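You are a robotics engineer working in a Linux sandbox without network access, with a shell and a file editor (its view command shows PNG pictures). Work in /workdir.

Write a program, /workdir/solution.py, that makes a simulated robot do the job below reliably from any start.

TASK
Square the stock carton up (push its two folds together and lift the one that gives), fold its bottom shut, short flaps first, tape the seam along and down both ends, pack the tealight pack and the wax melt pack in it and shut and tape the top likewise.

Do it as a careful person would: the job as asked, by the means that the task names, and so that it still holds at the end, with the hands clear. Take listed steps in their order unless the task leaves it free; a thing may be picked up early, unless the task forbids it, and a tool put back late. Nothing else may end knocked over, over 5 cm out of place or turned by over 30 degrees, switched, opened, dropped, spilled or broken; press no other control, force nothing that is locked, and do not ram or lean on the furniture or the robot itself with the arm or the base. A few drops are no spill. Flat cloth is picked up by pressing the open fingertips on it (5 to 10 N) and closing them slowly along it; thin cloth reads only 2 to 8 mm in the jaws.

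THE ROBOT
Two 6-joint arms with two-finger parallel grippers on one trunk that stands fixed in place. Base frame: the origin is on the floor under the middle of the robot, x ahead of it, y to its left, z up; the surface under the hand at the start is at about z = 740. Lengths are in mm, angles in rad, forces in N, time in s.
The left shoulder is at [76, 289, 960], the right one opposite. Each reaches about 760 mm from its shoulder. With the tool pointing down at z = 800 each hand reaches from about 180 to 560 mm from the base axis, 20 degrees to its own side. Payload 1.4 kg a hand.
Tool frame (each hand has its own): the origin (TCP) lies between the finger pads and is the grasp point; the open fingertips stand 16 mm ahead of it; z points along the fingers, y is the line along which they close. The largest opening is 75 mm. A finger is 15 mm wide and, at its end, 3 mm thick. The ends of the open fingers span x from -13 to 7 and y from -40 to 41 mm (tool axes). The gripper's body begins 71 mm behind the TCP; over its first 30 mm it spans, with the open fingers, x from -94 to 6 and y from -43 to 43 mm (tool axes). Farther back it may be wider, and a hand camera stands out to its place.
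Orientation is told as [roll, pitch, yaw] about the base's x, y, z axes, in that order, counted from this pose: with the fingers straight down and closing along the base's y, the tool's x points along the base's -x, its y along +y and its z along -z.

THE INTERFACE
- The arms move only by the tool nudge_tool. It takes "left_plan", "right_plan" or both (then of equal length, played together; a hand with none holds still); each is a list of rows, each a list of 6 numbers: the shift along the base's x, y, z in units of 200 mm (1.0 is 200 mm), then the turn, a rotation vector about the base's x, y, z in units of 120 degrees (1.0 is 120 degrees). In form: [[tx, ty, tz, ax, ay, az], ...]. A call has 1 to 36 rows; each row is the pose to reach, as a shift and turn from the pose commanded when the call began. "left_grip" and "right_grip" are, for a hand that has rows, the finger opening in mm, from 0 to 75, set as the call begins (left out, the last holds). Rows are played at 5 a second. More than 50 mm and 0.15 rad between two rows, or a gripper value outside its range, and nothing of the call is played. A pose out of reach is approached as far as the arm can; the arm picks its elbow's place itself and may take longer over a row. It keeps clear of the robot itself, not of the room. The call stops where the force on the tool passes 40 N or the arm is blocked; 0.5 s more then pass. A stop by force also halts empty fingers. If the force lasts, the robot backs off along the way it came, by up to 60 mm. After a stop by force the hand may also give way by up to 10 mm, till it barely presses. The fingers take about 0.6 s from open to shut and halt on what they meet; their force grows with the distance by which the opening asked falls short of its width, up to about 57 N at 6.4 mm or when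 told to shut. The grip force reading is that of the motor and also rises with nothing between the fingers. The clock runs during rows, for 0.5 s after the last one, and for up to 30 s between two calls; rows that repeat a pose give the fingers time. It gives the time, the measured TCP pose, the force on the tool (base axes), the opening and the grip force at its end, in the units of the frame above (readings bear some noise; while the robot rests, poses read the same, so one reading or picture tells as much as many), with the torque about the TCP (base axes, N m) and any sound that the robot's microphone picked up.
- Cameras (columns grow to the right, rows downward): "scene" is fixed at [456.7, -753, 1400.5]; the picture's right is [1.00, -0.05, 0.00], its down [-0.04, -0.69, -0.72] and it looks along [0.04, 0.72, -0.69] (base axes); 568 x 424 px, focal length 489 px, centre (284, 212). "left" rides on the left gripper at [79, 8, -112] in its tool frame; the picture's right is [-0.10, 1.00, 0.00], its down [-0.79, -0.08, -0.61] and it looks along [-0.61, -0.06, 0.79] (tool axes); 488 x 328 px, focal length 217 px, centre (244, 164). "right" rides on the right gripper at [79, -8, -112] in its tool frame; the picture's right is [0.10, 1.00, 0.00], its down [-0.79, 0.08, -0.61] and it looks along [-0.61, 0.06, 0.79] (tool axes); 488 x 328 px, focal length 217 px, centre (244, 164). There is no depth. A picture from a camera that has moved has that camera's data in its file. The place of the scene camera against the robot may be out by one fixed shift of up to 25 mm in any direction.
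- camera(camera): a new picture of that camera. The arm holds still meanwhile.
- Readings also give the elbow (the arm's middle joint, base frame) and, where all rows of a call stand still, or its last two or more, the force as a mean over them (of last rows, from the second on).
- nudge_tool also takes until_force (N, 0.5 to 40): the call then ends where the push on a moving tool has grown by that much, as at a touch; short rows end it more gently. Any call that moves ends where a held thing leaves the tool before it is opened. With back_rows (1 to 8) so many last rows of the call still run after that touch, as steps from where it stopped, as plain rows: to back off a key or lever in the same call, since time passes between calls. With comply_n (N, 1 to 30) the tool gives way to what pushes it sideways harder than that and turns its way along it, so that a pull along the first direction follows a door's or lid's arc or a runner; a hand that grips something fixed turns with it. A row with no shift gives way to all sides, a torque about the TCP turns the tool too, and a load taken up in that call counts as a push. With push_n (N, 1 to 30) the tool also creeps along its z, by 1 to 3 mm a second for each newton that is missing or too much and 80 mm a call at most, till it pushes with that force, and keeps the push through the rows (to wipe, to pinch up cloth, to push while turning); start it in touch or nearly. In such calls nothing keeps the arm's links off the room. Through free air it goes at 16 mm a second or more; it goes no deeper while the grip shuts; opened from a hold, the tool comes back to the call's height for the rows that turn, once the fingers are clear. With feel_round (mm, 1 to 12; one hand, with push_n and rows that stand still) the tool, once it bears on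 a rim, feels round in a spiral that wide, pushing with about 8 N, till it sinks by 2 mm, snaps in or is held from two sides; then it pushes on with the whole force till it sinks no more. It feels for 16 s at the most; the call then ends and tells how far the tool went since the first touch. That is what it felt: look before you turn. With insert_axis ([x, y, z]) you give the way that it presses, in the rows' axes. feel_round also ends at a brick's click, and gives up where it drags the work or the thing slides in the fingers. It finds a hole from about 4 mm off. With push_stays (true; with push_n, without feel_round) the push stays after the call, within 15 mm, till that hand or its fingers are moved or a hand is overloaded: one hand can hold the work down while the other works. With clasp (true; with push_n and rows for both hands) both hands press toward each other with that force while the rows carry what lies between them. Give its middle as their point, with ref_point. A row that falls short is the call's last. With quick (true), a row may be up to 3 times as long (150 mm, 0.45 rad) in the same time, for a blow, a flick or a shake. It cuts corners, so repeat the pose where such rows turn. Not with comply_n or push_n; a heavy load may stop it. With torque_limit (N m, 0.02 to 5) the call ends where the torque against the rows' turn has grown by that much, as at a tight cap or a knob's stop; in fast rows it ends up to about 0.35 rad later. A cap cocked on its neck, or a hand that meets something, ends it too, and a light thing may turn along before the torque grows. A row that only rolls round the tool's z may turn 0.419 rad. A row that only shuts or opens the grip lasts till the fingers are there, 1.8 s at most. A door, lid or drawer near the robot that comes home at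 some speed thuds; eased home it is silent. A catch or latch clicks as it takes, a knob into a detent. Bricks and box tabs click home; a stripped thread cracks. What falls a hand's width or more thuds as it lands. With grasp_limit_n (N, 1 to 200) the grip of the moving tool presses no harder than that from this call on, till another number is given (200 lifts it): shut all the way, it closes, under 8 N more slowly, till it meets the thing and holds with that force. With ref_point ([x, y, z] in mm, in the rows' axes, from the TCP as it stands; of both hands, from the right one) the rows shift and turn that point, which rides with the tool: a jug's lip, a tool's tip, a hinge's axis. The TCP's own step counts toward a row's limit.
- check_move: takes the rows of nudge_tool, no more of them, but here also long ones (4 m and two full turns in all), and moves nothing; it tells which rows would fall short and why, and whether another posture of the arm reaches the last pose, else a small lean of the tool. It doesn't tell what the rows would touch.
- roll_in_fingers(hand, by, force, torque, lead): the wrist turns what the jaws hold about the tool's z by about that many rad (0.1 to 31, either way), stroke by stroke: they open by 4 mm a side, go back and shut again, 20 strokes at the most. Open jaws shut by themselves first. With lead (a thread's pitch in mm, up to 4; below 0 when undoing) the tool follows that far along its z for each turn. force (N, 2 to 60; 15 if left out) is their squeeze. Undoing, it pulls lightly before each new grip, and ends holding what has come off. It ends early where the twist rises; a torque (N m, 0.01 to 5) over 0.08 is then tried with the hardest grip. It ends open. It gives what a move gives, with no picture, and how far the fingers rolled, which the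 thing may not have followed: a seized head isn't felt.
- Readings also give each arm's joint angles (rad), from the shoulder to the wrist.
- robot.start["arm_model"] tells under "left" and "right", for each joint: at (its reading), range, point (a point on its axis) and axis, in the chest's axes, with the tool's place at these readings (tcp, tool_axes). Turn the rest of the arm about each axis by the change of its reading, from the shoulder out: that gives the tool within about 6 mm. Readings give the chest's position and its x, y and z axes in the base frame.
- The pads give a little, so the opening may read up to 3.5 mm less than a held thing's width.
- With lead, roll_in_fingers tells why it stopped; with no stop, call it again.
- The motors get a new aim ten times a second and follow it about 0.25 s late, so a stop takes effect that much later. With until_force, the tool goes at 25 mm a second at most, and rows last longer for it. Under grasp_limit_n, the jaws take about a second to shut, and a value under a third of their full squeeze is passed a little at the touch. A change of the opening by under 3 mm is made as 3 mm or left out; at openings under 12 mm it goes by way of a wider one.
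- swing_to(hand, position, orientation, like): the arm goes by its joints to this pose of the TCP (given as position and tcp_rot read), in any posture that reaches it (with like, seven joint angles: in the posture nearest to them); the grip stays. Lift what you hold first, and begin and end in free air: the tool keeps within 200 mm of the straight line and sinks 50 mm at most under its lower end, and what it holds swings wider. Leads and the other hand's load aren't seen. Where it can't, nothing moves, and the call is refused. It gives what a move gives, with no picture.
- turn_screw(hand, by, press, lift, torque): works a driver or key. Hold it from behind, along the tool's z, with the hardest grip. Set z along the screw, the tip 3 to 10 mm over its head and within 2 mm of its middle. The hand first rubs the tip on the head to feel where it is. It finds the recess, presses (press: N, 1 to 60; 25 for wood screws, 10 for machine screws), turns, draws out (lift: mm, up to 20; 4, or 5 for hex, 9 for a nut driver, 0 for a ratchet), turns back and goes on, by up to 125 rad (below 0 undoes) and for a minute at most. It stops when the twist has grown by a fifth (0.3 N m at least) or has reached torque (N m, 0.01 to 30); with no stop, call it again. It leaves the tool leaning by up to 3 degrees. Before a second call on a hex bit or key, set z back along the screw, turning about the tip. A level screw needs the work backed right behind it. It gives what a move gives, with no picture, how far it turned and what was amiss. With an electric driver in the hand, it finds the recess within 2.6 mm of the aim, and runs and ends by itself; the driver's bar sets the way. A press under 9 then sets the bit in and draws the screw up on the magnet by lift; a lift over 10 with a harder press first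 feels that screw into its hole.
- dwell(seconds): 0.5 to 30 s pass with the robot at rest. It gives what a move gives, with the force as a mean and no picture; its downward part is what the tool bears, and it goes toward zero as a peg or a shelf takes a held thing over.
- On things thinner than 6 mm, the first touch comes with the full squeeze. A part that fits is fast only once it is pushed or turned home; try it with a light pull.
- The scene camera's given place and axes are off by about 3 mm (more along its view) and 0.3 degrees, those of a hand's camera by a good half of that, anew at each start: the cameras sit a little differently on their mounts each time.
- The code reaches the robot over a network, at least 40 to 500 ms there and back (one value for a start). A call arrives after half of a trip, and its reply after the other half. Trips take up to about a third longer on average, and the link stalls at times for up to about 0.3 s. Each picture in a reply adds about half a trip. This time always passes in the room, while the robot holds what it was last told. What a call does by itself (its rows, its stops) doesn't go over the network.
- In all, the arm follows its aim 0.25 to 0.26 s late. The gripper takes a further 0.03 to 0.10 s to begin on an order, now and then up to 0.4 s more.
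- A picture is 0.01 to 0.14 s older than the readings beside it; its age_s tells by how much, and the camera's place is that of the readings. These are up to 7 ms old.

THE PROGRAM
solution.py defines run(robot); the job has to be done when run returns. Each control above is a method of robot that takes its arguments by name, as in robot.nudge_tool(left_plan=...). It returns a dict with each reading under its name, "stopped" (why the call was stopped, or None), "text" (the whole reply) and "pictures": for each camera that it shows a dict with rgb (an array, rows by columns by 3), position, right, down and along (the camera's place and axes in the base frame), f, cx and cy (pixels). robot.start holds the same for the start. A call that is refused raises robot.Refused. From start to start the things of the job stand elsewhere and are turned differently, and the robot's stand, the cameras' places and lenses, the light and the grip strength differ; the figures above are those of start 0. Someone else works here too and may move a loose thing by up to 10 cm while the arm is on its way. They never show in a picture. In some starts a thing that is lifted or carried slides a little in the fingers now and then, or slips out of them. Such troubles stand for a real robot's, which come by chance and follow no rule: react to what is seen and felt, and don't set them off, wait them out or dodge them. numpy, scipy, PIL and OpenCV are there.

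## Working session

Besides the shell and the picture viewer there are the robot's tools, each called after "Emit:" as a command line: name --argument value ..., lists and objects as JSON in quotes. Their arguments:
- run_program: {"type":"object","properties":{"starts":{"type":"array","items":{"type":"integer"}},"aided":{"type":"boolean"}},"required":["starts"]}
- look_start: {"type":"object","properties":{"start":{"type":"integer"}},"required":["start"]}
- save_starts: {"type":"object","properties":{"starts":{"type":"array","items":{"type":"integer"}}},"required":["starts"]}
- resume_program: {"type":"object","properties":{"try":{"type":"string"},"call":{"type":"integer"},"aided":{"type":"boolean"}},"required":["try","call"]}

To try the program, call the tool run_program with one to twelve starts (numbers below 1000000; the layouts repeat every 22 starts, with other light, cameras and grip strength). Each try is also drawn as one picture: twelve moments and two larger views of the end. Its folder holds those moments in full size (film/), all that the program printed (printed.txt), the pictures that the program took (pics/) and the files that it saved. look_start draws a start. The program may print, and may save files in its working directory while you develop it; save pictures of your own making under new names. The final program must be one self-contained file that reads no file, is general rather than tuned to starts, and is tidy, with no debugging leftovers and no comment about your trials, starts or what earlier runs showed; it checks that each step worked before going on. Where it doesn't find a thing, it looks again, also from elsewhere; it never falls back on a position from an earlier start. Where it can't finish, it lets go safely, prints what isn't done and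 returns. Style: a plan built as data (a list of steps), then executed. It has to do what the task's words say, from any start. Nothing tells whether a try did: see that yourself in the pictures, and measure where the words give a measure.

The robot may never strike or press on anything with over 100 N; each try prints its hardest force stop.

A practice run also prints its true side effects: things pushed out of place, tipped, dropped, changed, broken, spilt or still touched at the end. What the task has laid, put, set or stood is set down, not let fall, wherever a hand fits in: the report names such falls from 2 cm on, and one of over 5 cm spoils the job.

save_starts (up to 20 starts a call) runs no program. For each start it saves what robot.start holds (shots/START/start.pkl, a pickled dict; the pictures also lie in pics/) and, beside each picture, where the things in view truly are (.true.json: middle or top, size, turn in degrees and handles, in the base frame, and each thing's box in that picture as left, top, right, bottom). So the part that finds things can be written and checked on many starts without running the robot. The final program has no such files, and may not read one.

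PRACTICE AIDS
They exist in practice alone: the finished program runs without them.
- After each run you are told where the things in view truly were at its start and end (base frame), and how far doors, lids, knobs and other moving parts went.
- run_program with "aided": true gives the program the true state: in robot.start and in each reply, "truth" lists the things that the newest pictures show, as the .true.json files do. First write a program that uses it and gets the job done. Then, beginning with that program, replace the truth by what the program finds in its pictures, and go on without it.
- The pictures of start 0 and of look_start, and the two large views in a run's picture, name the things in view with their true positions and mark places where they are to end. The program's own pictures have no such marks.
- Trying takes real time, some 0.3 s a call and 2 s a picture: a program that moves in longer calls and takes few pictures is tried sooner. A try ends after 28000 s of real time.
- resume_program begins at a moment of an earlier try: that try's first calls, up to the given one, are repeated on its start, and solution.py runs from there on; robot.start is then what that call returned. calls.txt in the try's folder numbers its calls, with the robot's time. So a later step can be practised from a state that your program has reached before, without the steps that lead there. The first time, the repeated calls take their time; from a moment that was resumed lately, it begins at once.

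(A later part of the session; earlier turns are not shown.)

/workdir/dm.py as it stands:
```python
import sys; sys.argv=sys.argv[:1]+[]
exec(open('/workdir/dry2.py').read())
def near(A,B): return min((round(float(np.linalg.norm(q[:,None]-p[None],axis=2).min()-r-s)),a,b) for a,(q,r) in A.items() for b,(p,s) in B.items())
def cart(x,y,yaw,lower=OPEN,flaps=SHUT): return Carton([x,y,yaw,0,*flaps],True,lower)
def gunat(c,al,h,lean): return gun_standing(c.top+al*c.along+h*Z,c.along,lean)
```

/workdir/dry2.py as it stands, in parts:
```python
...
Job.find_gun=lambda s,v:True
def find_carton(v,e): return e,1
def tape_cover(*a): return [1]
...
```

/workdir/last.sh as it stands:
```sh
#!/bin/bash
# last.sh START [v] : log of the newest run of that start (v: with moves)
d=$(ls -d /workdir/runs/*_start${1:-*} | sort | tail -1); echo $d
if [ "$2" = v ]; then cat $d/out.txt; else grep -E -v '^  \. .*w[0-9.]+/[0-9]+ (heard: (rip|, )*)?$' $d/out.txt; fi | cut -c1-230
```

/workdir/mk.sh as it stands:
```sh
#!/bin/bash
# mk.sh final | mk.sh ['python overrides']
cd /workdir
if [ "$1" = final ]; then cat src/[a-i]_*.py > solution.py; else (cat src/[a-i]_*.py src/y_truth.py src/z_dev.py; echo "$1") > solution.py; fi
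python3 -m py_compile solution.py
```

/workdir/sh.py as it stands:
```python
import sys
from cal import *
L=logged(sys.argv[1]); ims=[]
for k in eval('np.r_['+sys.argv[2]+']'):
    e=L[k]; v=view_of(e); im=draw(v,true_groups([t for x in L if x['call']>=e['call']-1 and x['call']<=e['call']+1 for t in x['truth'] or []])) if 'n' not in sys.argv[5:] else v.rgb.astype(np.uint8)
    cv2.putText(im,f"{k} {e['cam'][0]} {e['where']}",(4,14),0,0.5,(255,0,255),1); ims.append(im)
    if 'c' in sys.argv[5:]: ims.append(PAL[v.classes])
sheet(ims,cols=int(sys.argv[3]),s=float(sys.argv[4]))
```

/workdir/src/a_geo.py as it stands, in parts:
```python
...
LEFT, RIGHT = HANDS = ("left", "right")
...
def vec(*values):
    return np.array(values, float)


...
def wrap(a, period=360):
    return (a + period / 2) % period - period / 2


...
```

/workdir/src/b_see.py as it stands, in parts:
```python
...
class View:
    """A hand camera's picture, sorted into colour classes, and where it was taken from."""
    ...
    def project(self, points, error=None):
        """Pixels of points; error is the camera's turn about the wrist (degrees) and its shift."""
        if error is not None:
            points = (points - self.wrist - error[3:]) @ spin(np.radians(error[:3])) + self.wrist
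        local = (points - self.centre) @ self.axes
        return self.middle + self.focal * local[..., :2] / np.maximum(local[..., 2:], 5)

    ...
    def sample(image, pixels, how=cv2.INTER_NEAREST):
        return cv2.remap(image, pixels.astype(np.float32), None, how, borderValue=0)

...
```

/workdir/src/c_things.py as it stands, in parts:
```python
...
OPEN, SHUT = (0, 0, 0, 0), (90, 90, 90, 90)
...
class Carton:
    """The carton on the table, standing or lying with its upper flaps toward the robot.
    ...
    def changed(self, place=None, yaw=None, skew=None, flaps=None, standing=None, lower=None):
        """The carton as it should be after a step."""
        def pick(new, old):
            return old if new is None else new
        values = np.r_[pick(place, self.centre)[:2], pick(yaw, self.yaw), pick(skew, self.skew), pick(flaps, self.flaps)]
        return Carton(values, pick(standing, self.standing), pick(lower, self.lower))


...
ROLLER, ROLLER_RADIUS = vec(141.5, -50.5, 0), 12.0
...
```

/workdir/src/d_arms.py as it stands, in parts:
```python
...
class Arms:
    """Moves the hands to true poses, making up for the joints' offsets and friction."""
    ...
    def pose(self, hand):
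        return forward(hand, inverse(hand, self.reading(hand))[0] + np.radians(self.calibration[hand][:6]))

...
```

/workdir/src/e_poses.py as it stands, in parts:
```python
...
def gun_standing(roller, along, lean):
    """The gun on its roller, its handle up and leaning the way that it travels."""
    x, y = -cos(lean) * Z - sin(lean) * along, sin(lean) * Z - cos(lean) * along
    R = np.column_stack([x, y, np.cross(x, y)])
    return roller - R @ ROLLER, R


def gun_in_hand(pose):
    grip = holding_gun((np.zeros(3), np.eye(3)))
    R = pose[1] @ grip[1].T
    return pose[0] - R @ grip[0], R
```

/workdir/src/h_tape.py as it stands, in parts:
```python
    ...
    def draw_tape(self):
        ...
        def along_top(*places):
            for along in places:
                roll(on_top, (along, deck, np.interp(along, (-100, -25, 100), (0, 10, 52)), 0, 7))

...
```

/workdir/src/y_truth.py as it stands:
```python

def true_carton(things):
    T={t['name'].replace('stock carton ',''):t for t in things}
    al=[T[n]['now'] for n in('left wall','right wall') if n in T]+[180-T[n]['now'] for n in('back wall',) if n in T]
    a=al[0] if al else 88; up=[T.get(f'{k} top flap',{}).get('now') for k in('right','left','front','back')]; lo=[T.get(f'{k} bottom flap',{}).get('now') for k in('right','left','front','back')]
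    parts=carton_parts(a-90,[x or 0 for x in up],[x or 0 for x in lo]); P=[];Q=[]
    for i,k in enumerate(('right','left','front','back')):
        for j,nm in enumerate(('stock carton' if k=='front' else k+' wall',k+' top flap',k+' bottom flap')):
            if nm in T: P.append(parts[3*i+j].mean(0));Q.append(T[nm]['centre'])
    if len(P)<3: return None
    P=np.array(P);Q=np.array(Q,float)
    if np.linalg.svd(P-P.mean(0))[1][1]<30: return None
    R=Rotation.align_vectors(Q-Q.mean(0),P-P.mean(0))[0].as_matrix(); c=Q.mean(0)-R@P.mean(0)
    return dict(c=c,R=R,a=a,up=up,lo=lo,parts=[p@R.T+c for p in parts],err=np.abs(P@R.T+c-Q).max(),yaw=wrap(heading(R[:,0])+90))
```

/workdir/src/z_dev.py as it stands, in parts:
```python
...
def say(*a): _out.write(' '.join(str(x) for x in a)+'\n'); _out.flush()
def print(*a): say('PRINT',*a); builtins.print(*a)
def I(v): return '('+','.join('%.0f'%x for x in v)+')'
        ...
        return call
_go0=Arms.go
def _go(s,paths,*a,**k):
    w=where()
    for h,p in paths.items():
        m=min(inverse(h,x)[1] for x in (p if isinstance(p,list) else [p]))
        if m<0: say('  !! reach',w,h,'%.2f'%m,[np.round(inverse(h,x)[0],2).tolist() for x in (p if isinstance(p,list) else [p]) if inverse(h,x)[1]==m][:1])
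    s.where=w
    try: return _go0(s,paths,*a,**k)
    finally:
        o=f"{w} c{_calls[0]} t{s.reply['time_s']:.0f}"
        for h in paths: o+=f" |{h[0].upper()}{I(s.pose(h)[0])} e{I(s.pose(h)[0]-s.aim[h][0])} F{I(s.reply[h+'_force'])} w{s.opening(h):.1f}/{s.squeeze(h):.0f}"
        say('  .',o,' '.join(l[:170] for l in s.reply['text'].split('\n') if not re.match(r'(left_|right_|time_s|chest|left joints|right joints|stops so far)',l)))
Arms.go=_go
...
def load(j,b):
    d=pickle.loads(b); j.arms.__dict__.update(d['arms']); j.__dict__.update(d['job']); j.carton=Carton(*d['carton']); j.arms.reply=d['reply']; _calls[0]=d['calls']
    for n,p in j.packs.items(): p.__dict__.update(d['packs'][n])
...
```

```bash
cd /workdir && ./last.sh 9 v | tail -n +14 | cut -c1-200 | head -120
```

```text
  . hold_down:1293 c143 t259 |L(408,-21,949) e(21,-18,40) F(-2,1,9) w75.1/0 
  . hold_down:1294 c144 t263 |L(405,-17,926) e(74,-67,97) F(-0,-0,24) w44.6/0 
  . take_gun:967 c145 t270 |R(394,-552,860) e(-3,1,-2) F(-4,2,1) w60.3/0 
 gun #5 q0.96 (421,-504,50) TRUE (418,-501,769) 51.0 tilt 0
  . take_gun:977 c147 t272 |R(398,-559,762) e(-1,-1,-0) F(0,0,2) w60.3/0 
  . take_gun:979 c148 t274 |R(398,-558,760) e(-2,-1,-2) F(2,-1,2) w21.8/56 
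  . take_gun:982 c149 t276 |R(399,-561,851) e(-9,-6,-14) F(-0,0,-6) w21.8/56 
  . seal:1374 c150 t283 |R(667,-191,1186) e(7,-0,-35) F(-17,2,-11) w21.8/55 
  . draw_tape:1324 c151 t285 |R(605,-149,1161) e(4,-0,-35) F(10,-0,-1) w21.8/56 
  . draw_tape:1325 c152 t286 |R(606,-149,1147) e(1,0,-30) F(4,-1,-0) w21.8/56 
  . draw_tape:1326 c153 t287 |R(607,-149,1138) e(1,-0,-14) F(0,-0,2) w21.8/56 heard: rip
  . draw_tape:1327 c154 t290 |R(650,-183,1062) e(-1,0,-37) F(4,-0,-2) w21.8/56 heard: snap
  . draw_tape:1328 c155 t292 |R(637,-172,1065) e(23,-25,-13) F(3,-3,-6) w21.8/56 |L(406,-19,928) e(59,-55,94) F(-6,5,23) w44.6/0 
  . draw_tape:1332 c156 t293 |R(638,-169,1091) e(27,-28,-13) F(-1,-4,-7) w21.8/56 heard: rip
  . draw_tape:1332 c157 t294 |R(639,-169,1108) e(29,-27,-18) F(3,-4,-8) w21.8/56 
  . draw_tape:1333 c158 t297 |R(611,-150,1140) e(4,-0,-38) F(5,-1,-4) w21.8/56 |L(404,-18,926) e(74,-68,97) F(-1,1,24) w44.6/0 
  . draw_tape:1335 c159 t299 |R(600,-145,1139) e(1,-2,14) F(7,-0,6) w21.8/56 heard: rip
  . draw_tape:1335 c160 t300 |R(576,-126,1143) e(7,-5,18) F(9,0,5) w21.8/56 
  . draw_tape:1335 c161 t302 |R(528,-94,1143) e(4,-0,19) F(8,2,3) w21.8/56 
  . draw_tape:1335 c162 t304 |R(500,-77,1143) e(6,-3,21) F(5,1,3) w21.8/56 heard: snap, rip
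  . draw_tape:1337 c163 t307 |L(402,-19,966) e(1,-1,2) F(1,-0,-2) w45.0/0 
  . draw_tape:1338 c164 t310 |L(490,2,959) e(-1,0,1) F(-8,2,-2) w0.0/39 
  . draw_tape:1339 c165 t312 |L(490,1,933) e(1,-3,17) F(1,1,5) w0.0/40 
  . draw_tape:1340 c166 t315 |L(489,2,925) e(30,-30,115) F(-1,1,22) w0.0/38 
  . draw_tape:1341 c167 t317 |R(455,-45,1140) e(5,-3,26) F(2,-1,3) w21.8/56 heard: rip
  . draw_tape:1341 c168 t319 |R(405,-8,1131) e(6,-2,29) F(4,2,5) w21.8/56 heard: rip
  . draw_tape:1341 c169 t321 |R(356,28,1115) e(6,-2,27) F(4,1,4) w21.8/56 
  . draw_tape:1341 c170 t323 |R(315,57,1098) e(6,-2,21) F(1,-1,4) w21.8/56 heard: rip
  . draw_tape:1341 c171 t324 |R(290,75,1085) e(5,-3,15) F(2,-1,5) w21.8/56 
  . draw_tape:1342 c172 t327 |R(259,99,1072) e(-2,0,-37) F(2,-2,-2) w21.8/56 
  . draw_tape:1343 c173 t329 |R(278,76,1066) e(-1,1,-31) F(0,4,-4) w21.8/56 |L(487,1,924) e(37,-33,114) F(5,-1,21) w0.0/39 
  . draw_tape:1345 c174 t330 |R(285,81,1058) e(-1,-2,-6) F(-0,-0,2) w21.8/56 
  . draw_tape:1345 c175 t331 |R(287,84,1050) e(-0,-1,20) F(-2,-0,6) w21.8/56 
  . draw_tape:1348 c176 t333 |R(301,66,1073) e(2,-4,28) F(-0,3,4) w21.8/56 
  . draw_tape:1348 c177 t334 |R(313,47,1090) e(2,-3,38) F(-0,2,5) w21.8/56 
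  . draw_tape:1348 c178 t335 |R(325,27,1103) e(1,-3,46) F(0,4,4) w21.8/57 
  . draw_tape:1348 c179 t336 |R(336,7,1112) e(-2,-3,53) F(1,3,3) w21.8/56 
  . draw_tape:1351 c180 t340 |R(271,41,1106) e(-2,-0,-39) F(2,-0,-9) w21.8/56 |L(489,-1,926) e(30,-33,116) F(-2,2,20) w0.0/39 heard: snap
  . draw_tape:1353 c181 t344 |L(504,83,1022) e(-0,-0,-1) F(-8,-1,-2) w0.0/40 
  . carry_back:1369 c182 t346 |R(236,63,1190) e(-1,2,-36) F(1,-0,-10) w21.8/56 
  . carry_back:1370 c183 t352 |R(668,-193,1185) e(8,-2,-36) F(-16,1,-11) w21.8/56 
  . lay_gun:986 c184 t359 |R(399,-562,874) e(-8,-6,-10) F(2,-1,-2) w21.8/56 
  . lay_gun:987 c185 t362 |R(402,-561,763) e(3,-3,3) F(-2,1,2) w21.8/56 
  . lay_gun:988 c186 t364 |R(399,-561,760) e(-0,-3,-0) F(-0,0,2) w59.8/0 
  . lay_gun:990 c187 t365 |R(398,-559,862) e(-1,-2,-0) F(-1,2,-4) w59.8/0 
 gun #6 q0.98 (431,-508,50) TRUE (428,-506,769) 50.0 tilt 0
  . see_carton:863 c189 t372 |L(378,68,1081) e(1,1,-3) F(-0,1,-2) w0.0/39 |R(378,-211,1084) e(0,0,0) F(2,0,1) w59.8/0 
 carton #8 see_ q0.94 (476,-77,871) yaw 56 skew 3 (86,89,92,92) TRUE (477,-83,870) yaw 56 up (0,0,-100) a 88 top -0/1/2/-1 bot 96/93/90/90
  . clasp:1119 c192 t376 |L(334,21,1005) e(2,1,0) F(4,-1,1) w0.0/39 |R(610,-186,997) e(1,-2,0) F(-14,3,-3) w0.0/39 
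 carton #10 conf q0.74 (480,-76,871) yaw 56 skew 3 (87,81,75,92) TRUE (477,-83,870) yaw 56 up (0,0,-100) a 88 top -0/1/2/- bot 96/93/90/90
  . clasp:1121 c195 t379 |L(371,-5,895) e(1,-1,0) F(-7,3,-1) w0.0/39 |R(572,-159,885) e(-0,-0,-3) F(11,-1,-1) w0.0/39 
  . clasp:1122 c196 t381 |L(380,-10,900) e(-40,19,-36) F(-14,9,0) w0.0/39 |R(566,-153,886) e(40,-28,-2) F(18,-6,-3) w0.0/39 
  . turn_to:1137 c197 t385 |L(460,40,898) e(-3,31,-16) F(-8,9,2) w0.0/39 |R(476,-199,895) e(19,-37,-11) F(6,-10,-1) w0.0/39 
  . turn_to:1139 c198 t386 |L(466,72,892) e(-3,1,-2) F(6,-3,0) w0.0/39 |R(469,-221,895) e(0,-0,2) F(-6,1,-0) w0.0/39 
  . turn_to:1140 c199 t388 |L(428,100,992) e(1,2,-1) F(4,-0,-1) w0.0/39 |R(427,-247,992) e(0,0,-1) F(2,1,-0) w0.0/39 
  . see_carton:863 c200 t391 |L(373,64,1085) e(1,-0,2) F(0,1,0) w0.0/39 |R(372,-214,1083) e(-0,-0,-1) F(-5,-2,-5) w0.0/39 
 carton #12 see_ q0.92 (472,-79,871) yaw 1 skew 2 (83,88,93,91) TRUE (473,-85,870) yaw 2 up (-0,-0,-100) a 88 top -0/1/0/- bot 96/93/90/90
  . see_carton:863 c203 t393 |L(370,61,1085) e(1,1,1) F(-4,5,-4) w0.0/39 |R(371,-217,1083) e(2,1,-1) F(2,1,2) w0.0/40 
 carton #14 see_ q0.92 (473,-79,871) yaw 1 skew 2 (83,88,94,91) TRUE (473,-85,870) yaw 2 up (-0,-0,-100) a 88 top -0/1/0/- bot 96/93/90/90
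 tape [0.71, 0.0, 0.75] []
== 9 lay the carton on its side call 205 t393 real 186 cpu 3
  . clasp:1119 c206 t396 |L(406,91,1003) e(2,-1,0) F(6,-3,2) w0.0/39 |R(412,-254,1003) e(1,-0,0) F(7,0,3) w0.0/39 
 carton #16 conf q0.80 (478,-80,871) yaw -1 skew 1 (81,88,93,92) TRUE (473,-85,870) yaw 2 up (-0,-0,-100) a 88 top -0/1/0/- bot 96/93/90/90
  . clasp:1121 c209 t398 |L(408,47,894) e(1,-1,1) F(-6,3,-0) w0.0/39 |R(411,-209,897) e(0,0,3) F(1,-1,3) w0.0/40 
  . clasp:1122 c210 t400 |L(406,39,897) e(2,33,-21) F(-4,12,2) w0.0/40 |R(412,-202,897) e(12,-30,-8) F(1,-11,2) w0.0/39 
  . lay_down:1159 c211 t405 |L(529,59,895) e(10,43,-20) F(-1,6,3) w0.0/38 |R(537,-178,901) e(18,-40,-4) F(1,-9,3) w0.0/39 
  . lay_down:1160 c212 t408 |L(532,111,971) e(1,-1,-0) F(-1,-1,-3) w0.0/40 |R(531,-233,970) e(0,-0,-0) F(-4,1,-4) w0.0/39 
  . see_carton:863 c213 t411 |L(429,78,1037) e(2,-0,0) F(-10,7,-6) w0.0/40 |R(429,-200,1036) e(1,-1,-0) F(1,-1,-2) w0.0/39 
 carton #18 see_ q0.91 (527,-63,823) yaw 3 skew -2 (0,0,-0,0) TRUE (528,-68,823) yaw 3 up (-100,-5,0) a 88 top 0/1/0/1 bot 95/91/90/90
== 10 stand it on its bottom call 215 t411 real 202 cpu 3
  . stand_up:1100 c216 t414 |L(358,39,948) e(1,-1,-1) F(4,-4,2) w49.9/0 |R(369,-183,949) e(1,-0,0) F(6,2,3) w49.7/0 
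 carton #20 conf q0.93 (533,-63,823) yaw 3 skew -3 (0,1,-0,1) TRUE (528,-68,823) yaw 3 up (-100,-5,0) a 88 top 0/1/0/1 bot 95/91/90/90
  . stand_up:1102 c219 t416 |L(366,41,834) e(0,0,0) F(0,-1,2) w49.9/0 |R(378,-183,834) e(1,-1,0) F(0,-0,5) w49.7/0 
  . stand_up:1103 c220 t419 |L(441,46,819) e(1,2,1) F(-3,1,4) w49.9/0 |R(453,-179,819) e(1,-0,0) F(-2,0,4) w49.7/0 
  . stand_up:1104 c221 t420 |L(445,45,822) e(5,-0,4) F(-2,2,2) w2.5/56 |R(453,-179,818) e(1,-1,-0) F(-2,-1,1) w2.5/56 
  . stand_up:1105 c222 t424 |L(418,120,934) e(1,-1,-0) F(-3,1,-2) w2.5/56 |R(417,-104,930) e(-6,-3,-5) F(-6,-4,-4) w2.5/56 
  . stand_up:1107 c223 t426 |L(419,120,935) e(2,-1,0) F(-4,2,-2) w15.7/0 
  . stand_up:1108 c224 t429 |L(429,122,912) e(-0,0,-1) F(1,0,4) w15.7/0 
  . stand_up:1109 c225 t430 |L(429,120,914) e(0,-1,1) F(0,2,3) w2.5/56 
  . stand_up:1107 c226 t432 |R(419,-102,928) e(-4,-1,-6) F(-0,-1,-0) w15.7/0 
  . stand_up:1108 c227 t435 |R(435,-101,913) e(0,0,-0) F(1,0,2) w15.7/0 
  . stand_up:1109 c228 t437 |R(434,-101,912) e(-0,1,-1) F(0,-0,4) w2.5/56 
  . stand_up:1110 c229 t440 |L(448,197,915) e(-0,0,-1) F(-5,1,-2) w2.5/56 |R(444,-28,915) e(-3,-2,-2) F(-6,-4,-3) w2.5/56 
  . stand_up:1111 c230 t441 |L(448,198,903) e(3,1,4) F(2,-1,6) w2.5/56 |R(444,-27,903) e(-1,0,4) F(-0,-0,4) w2.5/56 
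  . stand_up:1112 c231 t443 |L(446,199,901) e(1,2,2) F(1,-1,3) w39.6/0 |R(444,-26,904) e(-1,1,5) F(-0,0,1) w39.6/0 
  . stand_up:1113 c232 t444 |L(448,197,975) e(3,0,0) F(5,-2,3) w39.6/0 |R(445,-27,975) e(-0,0,0) F(6,6,3) w39.6/0 
  . see_carton:863 c233 t447 |L(350,223,1008) e(3,-1,1) F(-3,-1,-4) w39.6/0 |R(346,-54,1005) e(-2,-1,-2) F(0,-0,-2) w39.6/0 
 carton #22 see_ q0.94 (448,84,794) yaw -1 skew -2 (1,3,5,3) TRUE (449,79,793) yaw -1 up (-0,0,100) a 88 top 1/-0/0/1 bot 93/90/90/90
== 11 spread the top's short flaps call 235 t447 real 249 cpu 4
  . spread_short_flaps:1256 c236 t450 |L(453,193,973) e(2,-2,2) F(-3,0,-0) w44.6/0 |R(444,-23,970) e(-1,3,-0) F(-8,-8,-3) w44.6/0 
 carton #24 conf q0.85 (445,88,794) yaw -3 skew -2 (0,5,5,-3) TRUE (449,79,793) yaw -1 up (-0,0,100) a 88 top 1/-0/0/1 bot 93/90/90/90
  . bend_short_flaps:1176 c239 t452 |L(450,194,910) e(-2,-2,1) F(0,-1,2) w44.6/0 |R(444,-28,907) e(-1,-0,-2) F(-2,-1,1) w44.6/0 
  . bend_short_flaps:1177 c240 t454 |L(450,195,908) e(-1,-1,-1) F(1,-1,1) w2.7/56 |R(444,-29,907) e(-1,-1,-3) F(0,2,2) w2.5/56 
  . bend_short_flaps:1179 c241 t457 |L(454,216,906) e(2,-1,1) F(-3,2,-4) w2.5/56 |R(443,-46,905) e(-2,2,-1) F(-8,-4,-2) w2.5/56 
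  . bend_short_flaps:1180 c242 t459 |L(454,216,906) e(2,-0,1) F(0,1,-2) w39.6/0 |R(444,-46,905) e(-1,2,-0) F(-1,1,0) w39.6/0 
  . bend_short_flaps:1181 c243 t460 |L(452,219,949) e(0,-1,1) F(-1,0,-3) w39.6/0 |R(446,-53,947) e(1,-1,-1) F(-8,-6,-4) w39.6/0 
  . see_carton:863 c244 t463 |L(346,224,1007) e(0,1,-0) F(3,-1,-2) w39.6/0 |R(346,-54,1009) e(0,1,2) F(2,1,-1) w39.6/0 
 carton #26 see_ q0.89 (447,84,794) yaw -3 skew -2 (-12,3,6,3) TRUE (450,79,793) yaw -3 up (-0,-0,100) a 88 top -12/-12/0/1 bot 93/90/90/90
== 12 pack the tealight pack call 246 t463 real 266 cpu 4
  . put_in:1265 c247 t466 |R(329,-299,1010) e(-1,1,-0) F(0,0,-0) w39.6/0 
  . take_pack:907 c248 t470 |L(401,418,845) e(2,2,-0) F(0,0,1) w74.5/0 
 tealight pack #27 q1.00 (399,417,1) TRUE (391,412,760) -180.0 tilt 0
  . take_pack:916 c250 t472 |L(400,419,776) e(1,2,1) F(0,-0,1) w74.5/0 
  . take_pack:918 c251 t476 |L(398,419,774) e(-1,2,-1) F(-3,-1,2) w45.4/14 
  . take_pack:921 c252 t477 |L(399,419,821) e(-0,1,-3) F(4,1,-4) w45.4/13 
  . put_in:1275 c253 t483 |L(450,105,968) e(0,1,-4) F(-9,6,-6) w45.4/14 
 carton #28 conf q0.52 (444,48,794) yaw -3 skew -2 (-13,1,6,-3) TRUE (450,79,793) yaw -3 up (-0,-0,100) a 88 top -12/-10/0/1 bot 93/90/90/90
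  . put_in:1277 c255 t486 |L(476,83,829) e(-3,-3,-5) F(-12,6,-2) w45.4/14 
  . put_in:1278 c256 t488 |L(474,87,790) e(-1,2,8) F(-1,0,5) w45.4/13 
  . put_in:1279 c257 t490 |L(476,85,787) e(1,-1,5) F(-1,1,3) w58.3/0 
  . put_in:1282 c258 t493 |L(446,104,955) e(-2,-0,-2) F(10,-6,3) w58.3/0 
 tealight pack #29 q1.00 (473,88,87) TRUE (471,82,767) 87.0 tilt 0
  . see_carton:863 c260 t496 |L(345,222,1006) e(1,-2,-1) F(5,-2,3) w58.3/0 |R(345,-55,1009) e(1,-0,1) F(-5,-5,-4) w39.6/0 
 carton #31 see_ q0.91 (448,85,794) yaw -3 skew -3 (-9,-7,3,3) TRUE (450,79,793) yaw -3 up (-0,-0,100) a 88 top -12/-10/0/1 bot 90/90/90/90
== 13 pack the wax melt pack call 262 t496 real 296 cpu 5
  . put_in:1265 c263 t499 |R(328,-301,1010) e(-2,-1,-0) F(-0,1,0) w39.6/0 
  . take_pack:907 c264 t502 |L(395,327,840) e(-0,1,-1) F(-4,0,1) w75.1/0 
 wax melt pack #32 q1.00 (392,327,-0) TRUE (387,321,758) 179.0 tilt 0
  . take_pack:916 c266 t504 |L(392,327,771) e(-1,1,0) F(0,-2,2) w75.1/0 
  . take_pack:918 c267 t508 |L(391,329,770) e(-1,2,-1) F(-0,-1,1) w53.3/11 
```

```bash
cd /workdir && ./last.sh 9 v | tail -n +134 | cut -c1-200 | head -42; python3 sh.py 055_start9 '7 8 13 14 34 35 40 41 44 45' 4 0.8 n
```

```text
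  . take_pack:921 c268 t509 |L(391,329,815) e(-2,2,-4) F(-4,-2,-4) w53.3/11 
  . put_in:1275 c269 t515 |L(450,107,965) e(-1,2,-4) F(-10,6,-7) w53.3/11 
 carton #33 conf q0.63 (453,81,794) yaw -3 skew -3 (-9,45,1,2) TRUE (450,79,793) yaw -3 up (-0,-0,100) a 88 top -12/-10/0/1 bot 90/90/90/90
  . put_in:1277 c271 t518 |L(418,91,823) e(1,0,-6) F(3,-2,-1) w53.3/12 
  . put_in:1278 c272 t520 |L(418,89,794) e(1,-1,16) F(0,1,7) w53.1/11 
  . put_in:1279 c273 t522 |L(417,89,781) e(1,-0,3) F(4,-1,5) w65.9/0 
  . put_in:1282 c274 t525 |L(451,104,951) e(2,-1,-2) F(7,-5,2) w66.1/0 
 wax melt pack #34 q0.98 (410,89,85) TRUE (409,83,765) 85.0 tilt 0
  . see_carton:863 c276 t528 |L(347,224,1007) e(1,-0,-1) F(3,-1,1) w66.1/0 |R(343,-55,1008) e(-3,-2,0) F(-1,-1,-1) w39.6/0 
 carton #36 see_ q0.94 (437,84,794) yaw -3 skew -3 (-10,-9,1,2) TRUE (439,79,793) yaw -3 up (0,0,100) a 88 top -12/-10/0/-1 bot 90/90/90/90
== 14 fold the top's short flaps call 278 t528 real 328 cpu 6
  . fold_top_short_flaps:1231 c279 t531 |L(436,291,937) e(3,-0,2) F(-1,-1,1) w75.1/0 |R(410,-122,935) e(1,-1,-1) F(5,2,1) w74.5/0 
 carton #38 conf q0.83 (439,84,794) yaw -4 skew -2 (-10,-12,1,-3) TRUE (439,79,793) yaw -3 up (0,0,100) a 88 top -12/-10/0/-1 bot 90/90/90/90
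  . fold_top_short_flaps:1233 c282 t533 |L(432,274,892) e(-0,0,2) F(-3,-0,-0) w75.1/0 |R(412,-103,889) e(1,0,-0) F(2,0,1) w74.5/0 
  . crease:1193 c283 t538 |L(424,185,817) e(11,-16,10) F(-2,-3,3) w75.1/0 |R(413,-17,816) e(16,24,18) F(0,3,4) w74.9/1 
  . crease:1195 c284 t539 |L(423,187,813) e(6,-19,12) F(-2,-0,6) w55.3/2 |R(413,-16,815) e(14,30,23) F(-4,-1,4) w55.3/2 
  . leave_short_flaps:1202 c285 t540 |L(426,180,820) e(-1,-7,2) F(1,-1,-1) w75.1/0 |R(417,-8,826) e(1,8,8) F(2,3,0) w75.1/0 
  . leave_short_flaps:1203 c286 t542 |L(434,258,934) e(2,1,2) F(-9,-4,-3) w75.1/0 |R(412,-88,933) e(1,-1,1) F(4,2,1) w75.1/0 
  . see_carton:863 c287 t545 |L(337,224,1007) e(2,0,-1) F(-0,0,-3) w75.1/0 |R(335,-56,1006) e(1,-1,-1) F(-3,-3,-2) w75.1/0 
 carton #40 see_ q0.97 (437,83,794) yaw -4 skew -3 (76,76,0,1) TRUE (438,78,793) yaw -3 up (0,-0,100) a 88 top 70/69/0/-1 bot 90/90/90/90
== 15 fold the top's long flaps call 289 t545 real 344 cpu 6
  . fold_long_flaps:1242 c290 t549 |L(538,100,966) e(1,-0,-1) F(-6,1,-2) w0.0/43 |R(326,96,968) e(1,-1,2) F(6,4,1) w0.0/41 
 carton #42 conf q0.98 (440,84,794) yaw -4 skew -2 (76,76,0,-2) TRUE (438,78,793) yaw -3 up (0,-0,100) a 88 top 70/69/0/-1 bot 90/90/90/90
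  . fold_long_flaps:1244 c293 t551 |L(539,102,923) e(1,1,0) F(-8,0,2) w0.0/43 |R(324,96,921) e(-1,-1,-1) F(-1,-2,2) w0.0/40 
  . fold_long_flaps:1246 c294 t556 |L(549,124,916) e(106,-1,97) F(6,4,19) w0.0/43 |R(369,125,908) e(5,77,117) F(-15,-10,25) w0.0/41 
  . fold_long_flaps:1247 c295 t559 |L(505,103,966) e(2,-0,-1) F(7,-1,0) w0.0/43 |R(359,95,971) e(1,-0,4) F(1,-1,-2) w0.0/41 
  . see_carton:863 c296 t562 |L(335,223,1007) e(1,1,-0) F(5,1,2) w0.0/42 |R(336,-55,1009) e(1,0,2) F(-2,-0,-3) w0.0/40 
 carton #44 see_ q0.98 (443,93,794) yaw 6 skew 0 (90,90,2,3) TRUE (445,87,793) yaw 6 up (-0,-0,100) a 90 top 70/69/0/1 bot 90/90/90/90
PRINT Could not fold the top's long flaps: the long flaps are not folded in
  . back_off:1394 c299 t564 |L(334,224,1006) e(-1,1,-1) F(4,0,2) w14.9/0 
  . back_off:1395 c300 t566 |L(324,238,1123) e(1,1,-0) F(2,-0,-0) w14.9/0 
  . back_off:1394 c301 t567 |R(336,-56,1011) e(1,-0,2) F(-2,0,-2) w14.9/0 
  . back_off:1395 c302 t569 |R(325,-71,1124) e(1,0,-1) F(-2,-1,-5) w14.9/0 
  . see_carton:863 c303 t571 |L(342,232,1007) e(1,0,-1) F(3,2,3) w14.9/0 |R(340,-45,1007) e(-0,1,-0) F(1,-0,2) w14.9/0 
 carton #46 see_ q0.97 (443,93,794) yaw 6 skew 0 (90,92,2,2) TRUE (445,87,793) yaw 6 up (-0,-0,100) a 90 top 70/69/0/1 bot 90/90/90/90
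  . take_gun:967 c306 t575 |R(410,-565,864) e(2,-4,2) F(-4,3,-1) w59.9/0 
 gun #47 q0.77 (426,-505,50) TRUE (428,-506,769) 50.0 tilt 0
  . take_gun:977 c308 t578 |R(402,-560,762) e(-1,-2,-0) F(1,-1,1) w59.9/0 
  . take_gun:979 c309 t580 |R(403,-560,762) e(-1,-2,-0) F(0,0,2) w21.8/56 
  . take_gun:982 c310 t581 |R(406,-561,798) e(-7,-4,-11) F(-1,-0,-6) w21.8/56 
  . lay_gun:986 c311 t584 |R(448,-517,794) e(-17,3,-18) F(2,-1,-5) w21.8/56 
  . lay_gun:987 c312 t586 |R(448,-517,763) e(-1,-2,3) F(-0,-0,3) w21.8/56 Traceback (most recent call last):
  File "/workdir/sh.py", line 4, in <module>
    for k in eval('np.r_['+sys.argv[2]+']'):
             ~~~~^^^^^^^^^^^^^^^^^^^^^^^^^^
  File "<string>", line 1
    np.r_[7 8 13 14 34 35 40 41 44 45]
          ^^^
SyntaxError: invalid syntax. Perhaps you forgot a comma?
```

View /workdir/v/a.png

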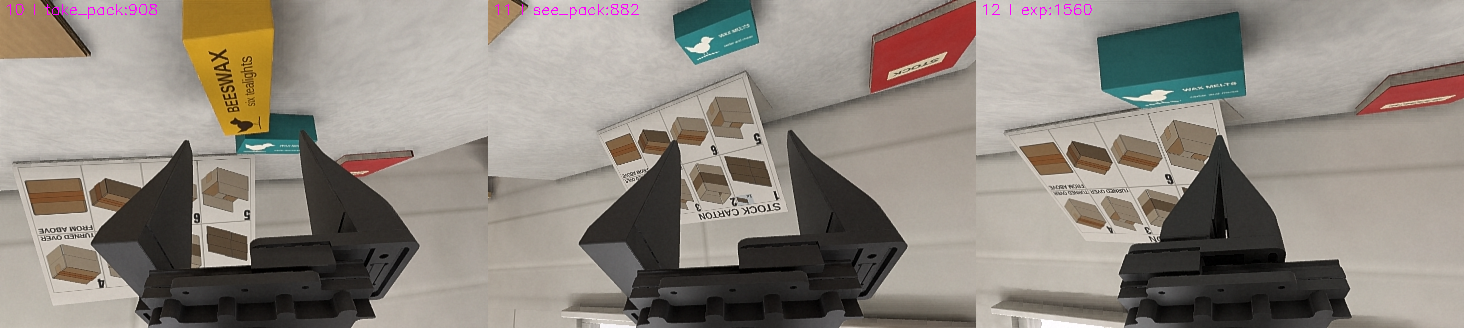

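```bash
cd /workdir
python3 sh.py 055_start9 '7,8,13,14,35,36,39,40' 4 0.8 n
```

```text
(no output)
```

View /workdir/v/a.png

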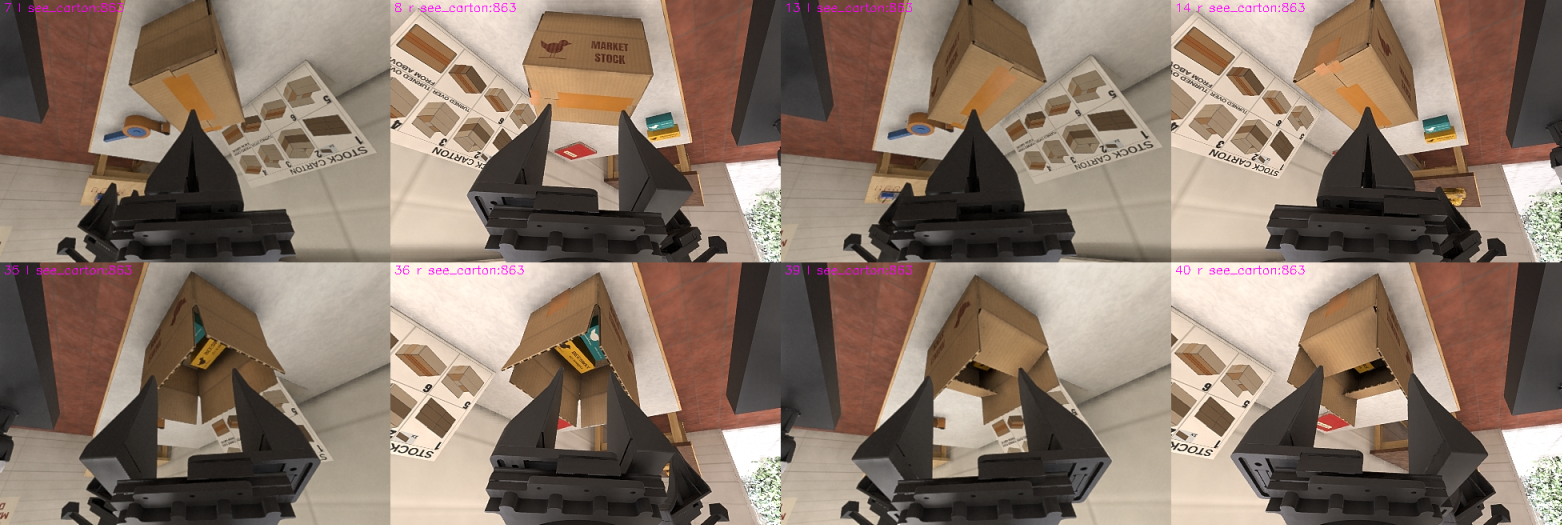

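```bash
cd /workdir && cat > rect.py <<'E'
"""rect.py RUN idx... : rectified top and end faces of the carton, from logged views (true pose)"""
import sys,pickle; A=sys.argv[1:]
exec(open('/workdir/dm.py').read())
L=pickle.load(open(f'/workdir/runs/{A[0]}/log.pkl','rb')); rows=[]
for k in map(int,A[1:]):
    e=L[k]; p=dict(e['pic']); p['rgb']=cv2.imdecode(p['rgb'],1); v=View(e['cam'],p,e['read'],e['w'],e['cal'])
    C=true_carton(e['truth']); low=SHUT if C['R'][2,2]>0 else OPEN
    c=Carton([*C['c'][:2],wrap(C['yaw'],180),0,*SHUT],True,low); c=find_carton0([v],c)[0]
    s=np.arange(-200,200,0.5); t=np.arange(-85,85,0.5); a=np.clip(s,-113.5,113.5); d=abs(s-a)
    P=c.top+a[None,:,None]*c.along-d[None,:,None]*Z+t[:,None,None]*c.away
    im=v.sample(v.rgb,v.project(P),cv2.INTER_CUBIC); w=v.sample(v.warmth,v.project(P),cv2.INTER_LINEAR)
    im=np.clip(im,0,255).astype(np.uint8)[...,::-1]; w=cv2.cvtColor(np.clip(w*150,0,255).astype(np.uint8),cv2.COLOR_GRAY2BGR)
    rows.append(cv2.resize(np.hstack([im,w]),None,fx=0.8,fy=0.8))
cv2.imwrite('/workdir/v/a.png',np.vstack(rows))
E
sed -i 's/^def find_carton(v,e): return e,1/find_carton0=find_carton\ndef find_carton(v,e): return e,1/' dry2.py; python3 rect.py 055_start9 8 13 14
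```

```text
(no output)
```

View /workdir/v/a.png

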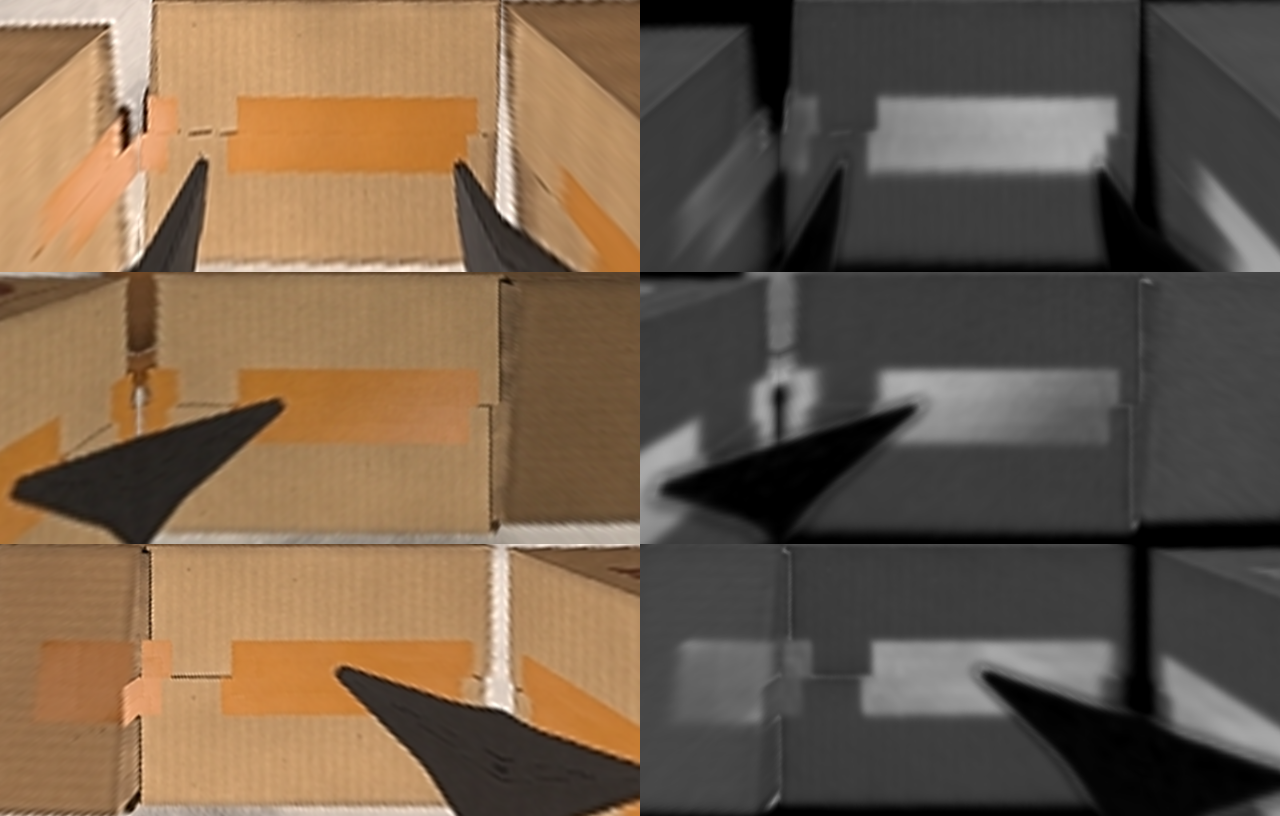

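```bash
cd /workdir && python3 - <<'E'
import pickle
L=pickle.load(open('runs/055_start9/log.pkl','rb'))
for k in (5,6):
    for t in L[k]['truth']:
        if 'gun' in t['name']: print(t)
print([t for t in L[14]['truth'] if 'front bottom' in t['name']])
E
cat runs/055_start9/calls.txt | sed -n '140,153p' | cut -c1-150
```

```text
{'name': 'blue tape gun', 'centre': [418.0, -501.0, 769.0], 'size': [307.0, 125.0, 58.0], 'yaw': 51.0, 'tilt': 0, 'foot_top_z': [740.0, 798.0], 'handles': [[373.0, -585.0, 769.0]]}
{'name': 'blue tape gun', 'centre': [428.0, -506.0, 769.0], 'size': [307.0, 125.0, 58.0], 'yaw': 50.0, 'tilt': 0, 'foot_top_z': [740.0, 798.0], 'handles': [[381.0, -589.0, 769.0]]}
[{'name': 'stock carton front bottom flap', 'centre': [432.0, -83.0, 922.0], 'handles': [[463.0, -46.0, 922.0]], 'moves': 'turns', 'axis': [-0.02, 1.0, 0.0], 'pivot': [391.0, -84.0, 922.0], 'now': 90.3, 'shut_open': [90.0, 0.0]}]
140 254.2 s camera
141 256.0 s nudge_tool
142 256.1 s camera
143 258.9 s nudge_tool
144 262.9 s nudge_tool
145 269.7 s nudge_tool
146 269.8 s camera
147 271.9 s nudge_tool
148 273.7 s nudge_tool
149 275.7 s nudge_tool
150 283.4 s nudge_tool
151 284.8 s nudge_tool
152 285.9 s nudge_tool
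153 287.1 s nudge_tool
```

```bash
cd /workdir && python3 - <<'E'
p='src/z_dev.py'; s=open(p).read()
s=s.replace("""        say('  .',o,""","""        try: o+=extra(s,w)
        except Exception as e: o+=' ?'+repr(e)[:40]
        say('  .',o,""")
s=s.replace("_go0=Arms.go","""def extra(s,w):
    T={t['name']:t for t in s.reply.get('truth') or []}; j=_job[0]
    if not T or not j.carton or not j.carton.standing: return ''
    C=true_carton(list(T.values())); o=''
    if w.startswith(('draw_tape','carry_back')):
        c=j.carton; A=np.column_stack([c.along,c.away,Z]); p,R=gun_in_hand(s.pose(RIGHT)); x=A.T@R[:,0]
        o=f" read{I(A.T@(p+R@ROLLER-c.top))}{np.degrees(np.arctan2(-x[0],-x[2])):.0f}"; g=T.get('blue tape gun')
        if g and C:
            t=c.changed(place=C['c'],yaw=wrap(C['yaw'],180)); A=np.column_stack([t.along,t.away,Z]); d=A.T@(vec(*g['centre'])-g['handles'][0])
            lean=np.degrees(np.arctan2(-d[0],-d[2]))-10.8; R=gun_standing(0*X,X,lean)[1]; r=A.T@(vec(*g['centre'])-C['c']-54.5*Z)+R@ROLLER
            o+=f" true{I(r)}{lean:.0f} tilt{g['tilt']}"
    if C and w.startswith(('draw_tape','hold_down','crease','fold_','leave','shut_','tuck')):
        f=lambda v:'/'.join('-' if x is None else '%.0f'%x for x in v)
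        o+=f" box{I(C['c'][:2])}{wrap(C['yaw'],180):.0f} a{C['a']:.0f} {f(C['up'] if C['R'][2,2]>0 else C['lo'])}"
    return o
_go0=Arms.go""")
open(p,'w').write(s)
p='src/h_tape.py'; s=open(p).read()
s=s.replace("(0, 10, 52)), 0, 7))","(0, 10, 52)), 0, 10))")
open(p,'w').write(s)
E
cat > tp.sh <<'E'
#!/bin/bash
# tape log of newest run of a start
/workdir/last.sh "$1" v >/dev/null; d=$(ls -d /workdir/runs/*_start$1 | sort | tail -1); grep -E 'read\(|^ tape|PRINT' $d/out.txt | sed -E 's/^  \. [a-z_]+:[0-9]+ //; s/ t[0-9]+ //; s/\|L[^|]*w[0-9.]+\/[0-9]+//; s/\|R\([^)]*\)//; s/heard: //' | cut -c1-170
E
chmod +x tp.sh; ./mk.sh "ATTEMPTS=1;LAST=8;RESUME=('051_start9',8);TRUST_TAPE=True"
```

```text
(no output)
```

Emit:
resume_program --try "051_start9" --call 129 --aided true

```text
start 9: the program ran to its end; ended at 396 s after 77 calls; force stops 0; side effects: none; picture: runs/056_start9/film.png
truly, at the start (base frame, mm): stock carton middle [473.0, -70.0, 742.0], turned -90.0 degrees; tealight pack middle [422.0, 255.0, 760.0], turned 95.0 degrees; stock carton inside top [428.0, -70.0, 823.0], turned -90.0 degrees; wax melt pack middle [617.0, 223.0, 758.0], turned -167.0 degrees; blue tape gun middle [502.0, -491.0, 769.0], turned 10.0 degrees; stock carton back bottom flap middle [382.0, -230.0, 751.0], turned to 0.0 degrees (shut 90.0, open 0.0); stock carton back wall middle [473.0, -230.0, 751.0], turned to 178.0 degrees (shut 90.0, open 0.0); stock carton back top flap middle [564.0, -230.0, 751.0], turned to 0.0 degrees (shut 90.0, open 0.0)
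truly, at the end (base frame, mm): stock carton middle [389.0, -83.0, 871.0], turned -89.0 degrees; tealight pack middle [391.0, 412.0, 760.0], turned -180.0 degrees; stock carton inside top [471.0, -81.0, 916.0], turned -89.0 degrees; wax melt pack middle [387.0, 321.0, 758.0], turned 179.0 degrees; stock carton right wall middle [473.0, -196.0, 871.0], turned to 87.6 degrees (shut 90.0, open 0.0); stock carton right bottom flap middle [474.0, -155.0, 914.0], turned to 96.4 degrees (shut 90.0, open 0.0); stock carton front bottom flap middle [430.0, -82.0, 922.0], turned to 90.3 degrees (shut 90.0, open 0.0); stock carton right top flap middle [473.0, -196.0, 784.0], turned to -0.0 degrees (shut 90.0, open 0.0); stock carton back bottom flap middle [512.0, -86.0, 922.0], turned to 90.4 degrees (shut 90.0, open 0.0); blue tape gun middle [426.0, -503.0, 769.0], turned 50.0 degrees; stock carton front top flap middle [389.0, -83.0, 780.0], turned to 0.4 degrees (shut 90.0, open 0.0); stock carton left wall middle [469.0, 28.0, 871.0], turned to 87.6 degrees (shut 90.0, open 0.0); stock carton left bottom flap middle [468.0, -13.0, 916.0], turned to 92.7 degrees (shut 90.0, open 0.0); stock carton left top flap middle [469.0, 27.0, 784.0], turned to 1.2 degrees (shut 90.0, open 0.0)
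truly, parts that move: stock carton back bottom flap turns from 90 (shut) to 0 (open) degrees: 0 at the start, 0 to 90.5 on the way, 90.4 at the end; stock carton back wall turns from 90 (shut) to 0 (open) degrees: 178 at the start, 91.6 to 178 on the way, 92.4 at the end; stock carton back top flap turns from 90 (shut) to 0 (open) degrees: 0 at the start, -0.6 to 1.4 on the way, -0.6 at the end; stock carton right wall turns from 90 (shut) to 0 (open) degrees: 88.4 at the start, 87.6 to 88.4 on the way, 87.6 at the end; stock carton right bottom flap turns from 90 (shut) to 0 (open) degrees: 96.4 at the start, 96.3 to 96.4 on the way, 96.4 at the end; stock carton front bottom flap turns from 90 (shut) to 0 (open) degrees: 47.1 at the start, 47.1 to 90.4 on the way, 90.3 at the end; stock carton right top flap turns from 90 (shut) to 0 (open) degrees: -0 at the start, -0 to -0 on the way, -0 at the end; stock carton left wall turns from 90 (shut) to 0 (open) degrees: 88.4 at the start, 87.6 to 88.4 on the way, 87.6 at the end
```

```bash
cd /workdir && ./tp.sh 9
```

```text
c151 e(4,0,-35) F(11,-1,-1) w21.8/56 read(-94,-1,43)-6 true(-97,2,37)-6 tilt89 box(478,-80)56 a88 96/93/90/90 
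c152 e(3,1,-34) F(8,-1,0) w21.8/56 read(-95,1,25)-5 true(-99,2,19)-5 tilt89 box(478,-80)56 a88 96/93/90/90 
c153 e(1,1,-20) F(7,-0,1) w21.8/56 read(-97,2,16)-5 true(-99,3,11)-5 tilt90 box(478,-80)56 a88 96/93/90/90 rip
c154 e(-0,-0,-36) F(5,-0,-2) w21.8/56 read(-140,-4,-51)-9 true(-143,2,-56)-9 tilt89 box(478,-80)56 a88 96/93/90/90 snap
c155 e(23,-25,-16) F(9,-4,-4) w21.8/56  read(-117,-4,-53)-11 true(-125,-0,-59)-10 tilt89 box(478,-80)56 a88 96/93/90/90 
c156 e(27,-28,-13) F(8,-4,-7) w21.8/56 read(-116,0,-23)-10 true(-125,2,-30)-9 tilt89 box(478,-80)56 a88 96/93/90/90 rip
c157 e(29,-27,-17) F(2,-4,-8) w21.8/56 read(-117,1,-6)-10 true(-126,3,-13)-9 tilt89 box(478,-80)56 a88 96/93/90/90 rip
c158 e(4,-1,-38) F(8,-0,-0) w21.8/56  read(-102,2,19)-4 true(-106,4,13)-4 tilt89 box(478,-80)56 a88 96/93/90/90 
c159 e(3,-2,35) F(7,-1,8) w21.8/56 read(-98,-2,14)-2 true(-102,1,11)-2 tilt89 box(478,-80)56 a88 96/93/90/90 rip
c160 e(6,-5,39) F(5,-0,6) w21.8/56 read(-83,-0,14)3 true(-88,2,11)3 tilt89 box(478,-80)56 a88 96/93/90/90 
c161 e(8,-4,43) F(6,-0,7) w21.8/56 read(-45,-0,14)6 true(-50,2,11)6 tilt89 box(478,-80)56 a88 96/93/90/90 rip
c162 e(11,-3,47) F(5,0,6) w21.8/56 read(-19,-1,14)10 true(-24,2,11)10 tilt88 box(478,-80)56 a88 96/93/90/90 rip
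c163 read(-19,-1,14)10 true(-26,3,11)10 tilt88 box(478,-80)56 a88 96/93/90/90 
c164 read(-19,-1,14)10 true(-24,2,11)10 tilt88 box(478,-80)56 a88 96/93/90/90 
c165 read(-19,-1,14)10 true(-24,2,11)10 tilt88 box(478,-80)56 a88 96/93/90/90 
c166 read(-18,-1,14)10 true(-25,3,11)10 tilt88 box(477,-81)56 a88 96/93/90/90 
c167 e(12,-2,55) F(5,1,5) w21.8/56 read(10,-3,13)18 true(2,3,11)19 tilt88 box(477,-82)56 a88 96/93/90/90 rip
c168 e(14,-1,61) F(3,1,6) w21.8/56 read(37,-2,12)28 true(28,6,10)29 tilt88 box(477,-82)56 a88 96/93/90/90 rip
c169 e(14,-0,58) F(2,-1,5) w21.8/56 read(67,-2,11)38 true(56,8,10)40 tilt87 box(477,-82)56 a88 96/93/90/90 rip
c170 e(11,0,49) F(0,-2,8) w21.8/56 read(93,-1,10)47 true(83,10,9)48 tilt87 box(477,-82)56 a88 96/93/90/90 rip
c171 e(10,-1,41) F(3,-1,4) w21.8/56 read(108,-1,9)52 true(95,12,11)54 tilt87 box(476,-82)56 a88 96/93/90/90 rip
c172 e(-1,-1,-35) F(-0,0,-3) w21.8/56 read(144,12,3)54 true(132,21,-3)55 tilt90 box(476,-82)56 a88 96/93/90/90 
c173 e(-1,1,-22) F(1,5,-5) w21.8/56  read(106,-13,15)59 true(96,5,10)60 tilt91 box(476,-84)56 a88 96/93/90/90 
c174 e(0,-2,-2) F(-2,1,4) w21.8/57 read(95,-0,13)62 true(82,12,11)64 tilt94 box(476,-84)56 a88 96/93/90/90 rip
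c175 e(1,-2,23) F(-3,-1,8) w21.8/56 read(88,8,10)65 true(76,15,10)67 tilt98 box(476,-84)56 a88 96/93/90/90 
c176 e(3,-4,32) F(0,2,2) w21.8/56 read(84,16,12)57 true(71,12,11)59 tilt101 box(476,-84)56 a88 96/93/90/90 
c177 e(2,-3,41) F(-0,2,5) w21.8/56 read(83,20,14)51 true(68,6,11)52 tilt104 box(476,-84)56 a88 96/93/90/90 
c178 e(0,-3,50) F(-0,3,4) w21.8/57 read(80,24,15)44 true(65,1,10)46 tilt107 box(476,-84)56 a88 96/93/90/90 
c179 e(-2,-3,57) F(0,3,5) w21.8/55 read(77,27,17)38 true(60,-5,9)41 tilt110 box(476,-84)56 a88 96/93/90/90 
c180 e(-3,-0,-39) F(1,1,-8) w21.8/56  read(194,-32,-16)24 true(185,-21,-26)25 tilt92 box(477,-85)57 a88 96/93/90/90 snap
c181 read(194,-32,-16)24 true(185,-23,-26)25 tilt92 box(478,-84)57 a88 96/93/90/90 
c182 e(-1,2,-35) F(1,-1,-9) w21.8/56 read(238,-32,71)23 true(231,-23,60)24 tilt92 
c183 e(7,-3,-36) F(-18,1,-12) w21.8/56 read(-169,-3,68)-6 true(-167,3,58)-7 tilt92 
 tape [0.95, 0.0, 0.5] []
```

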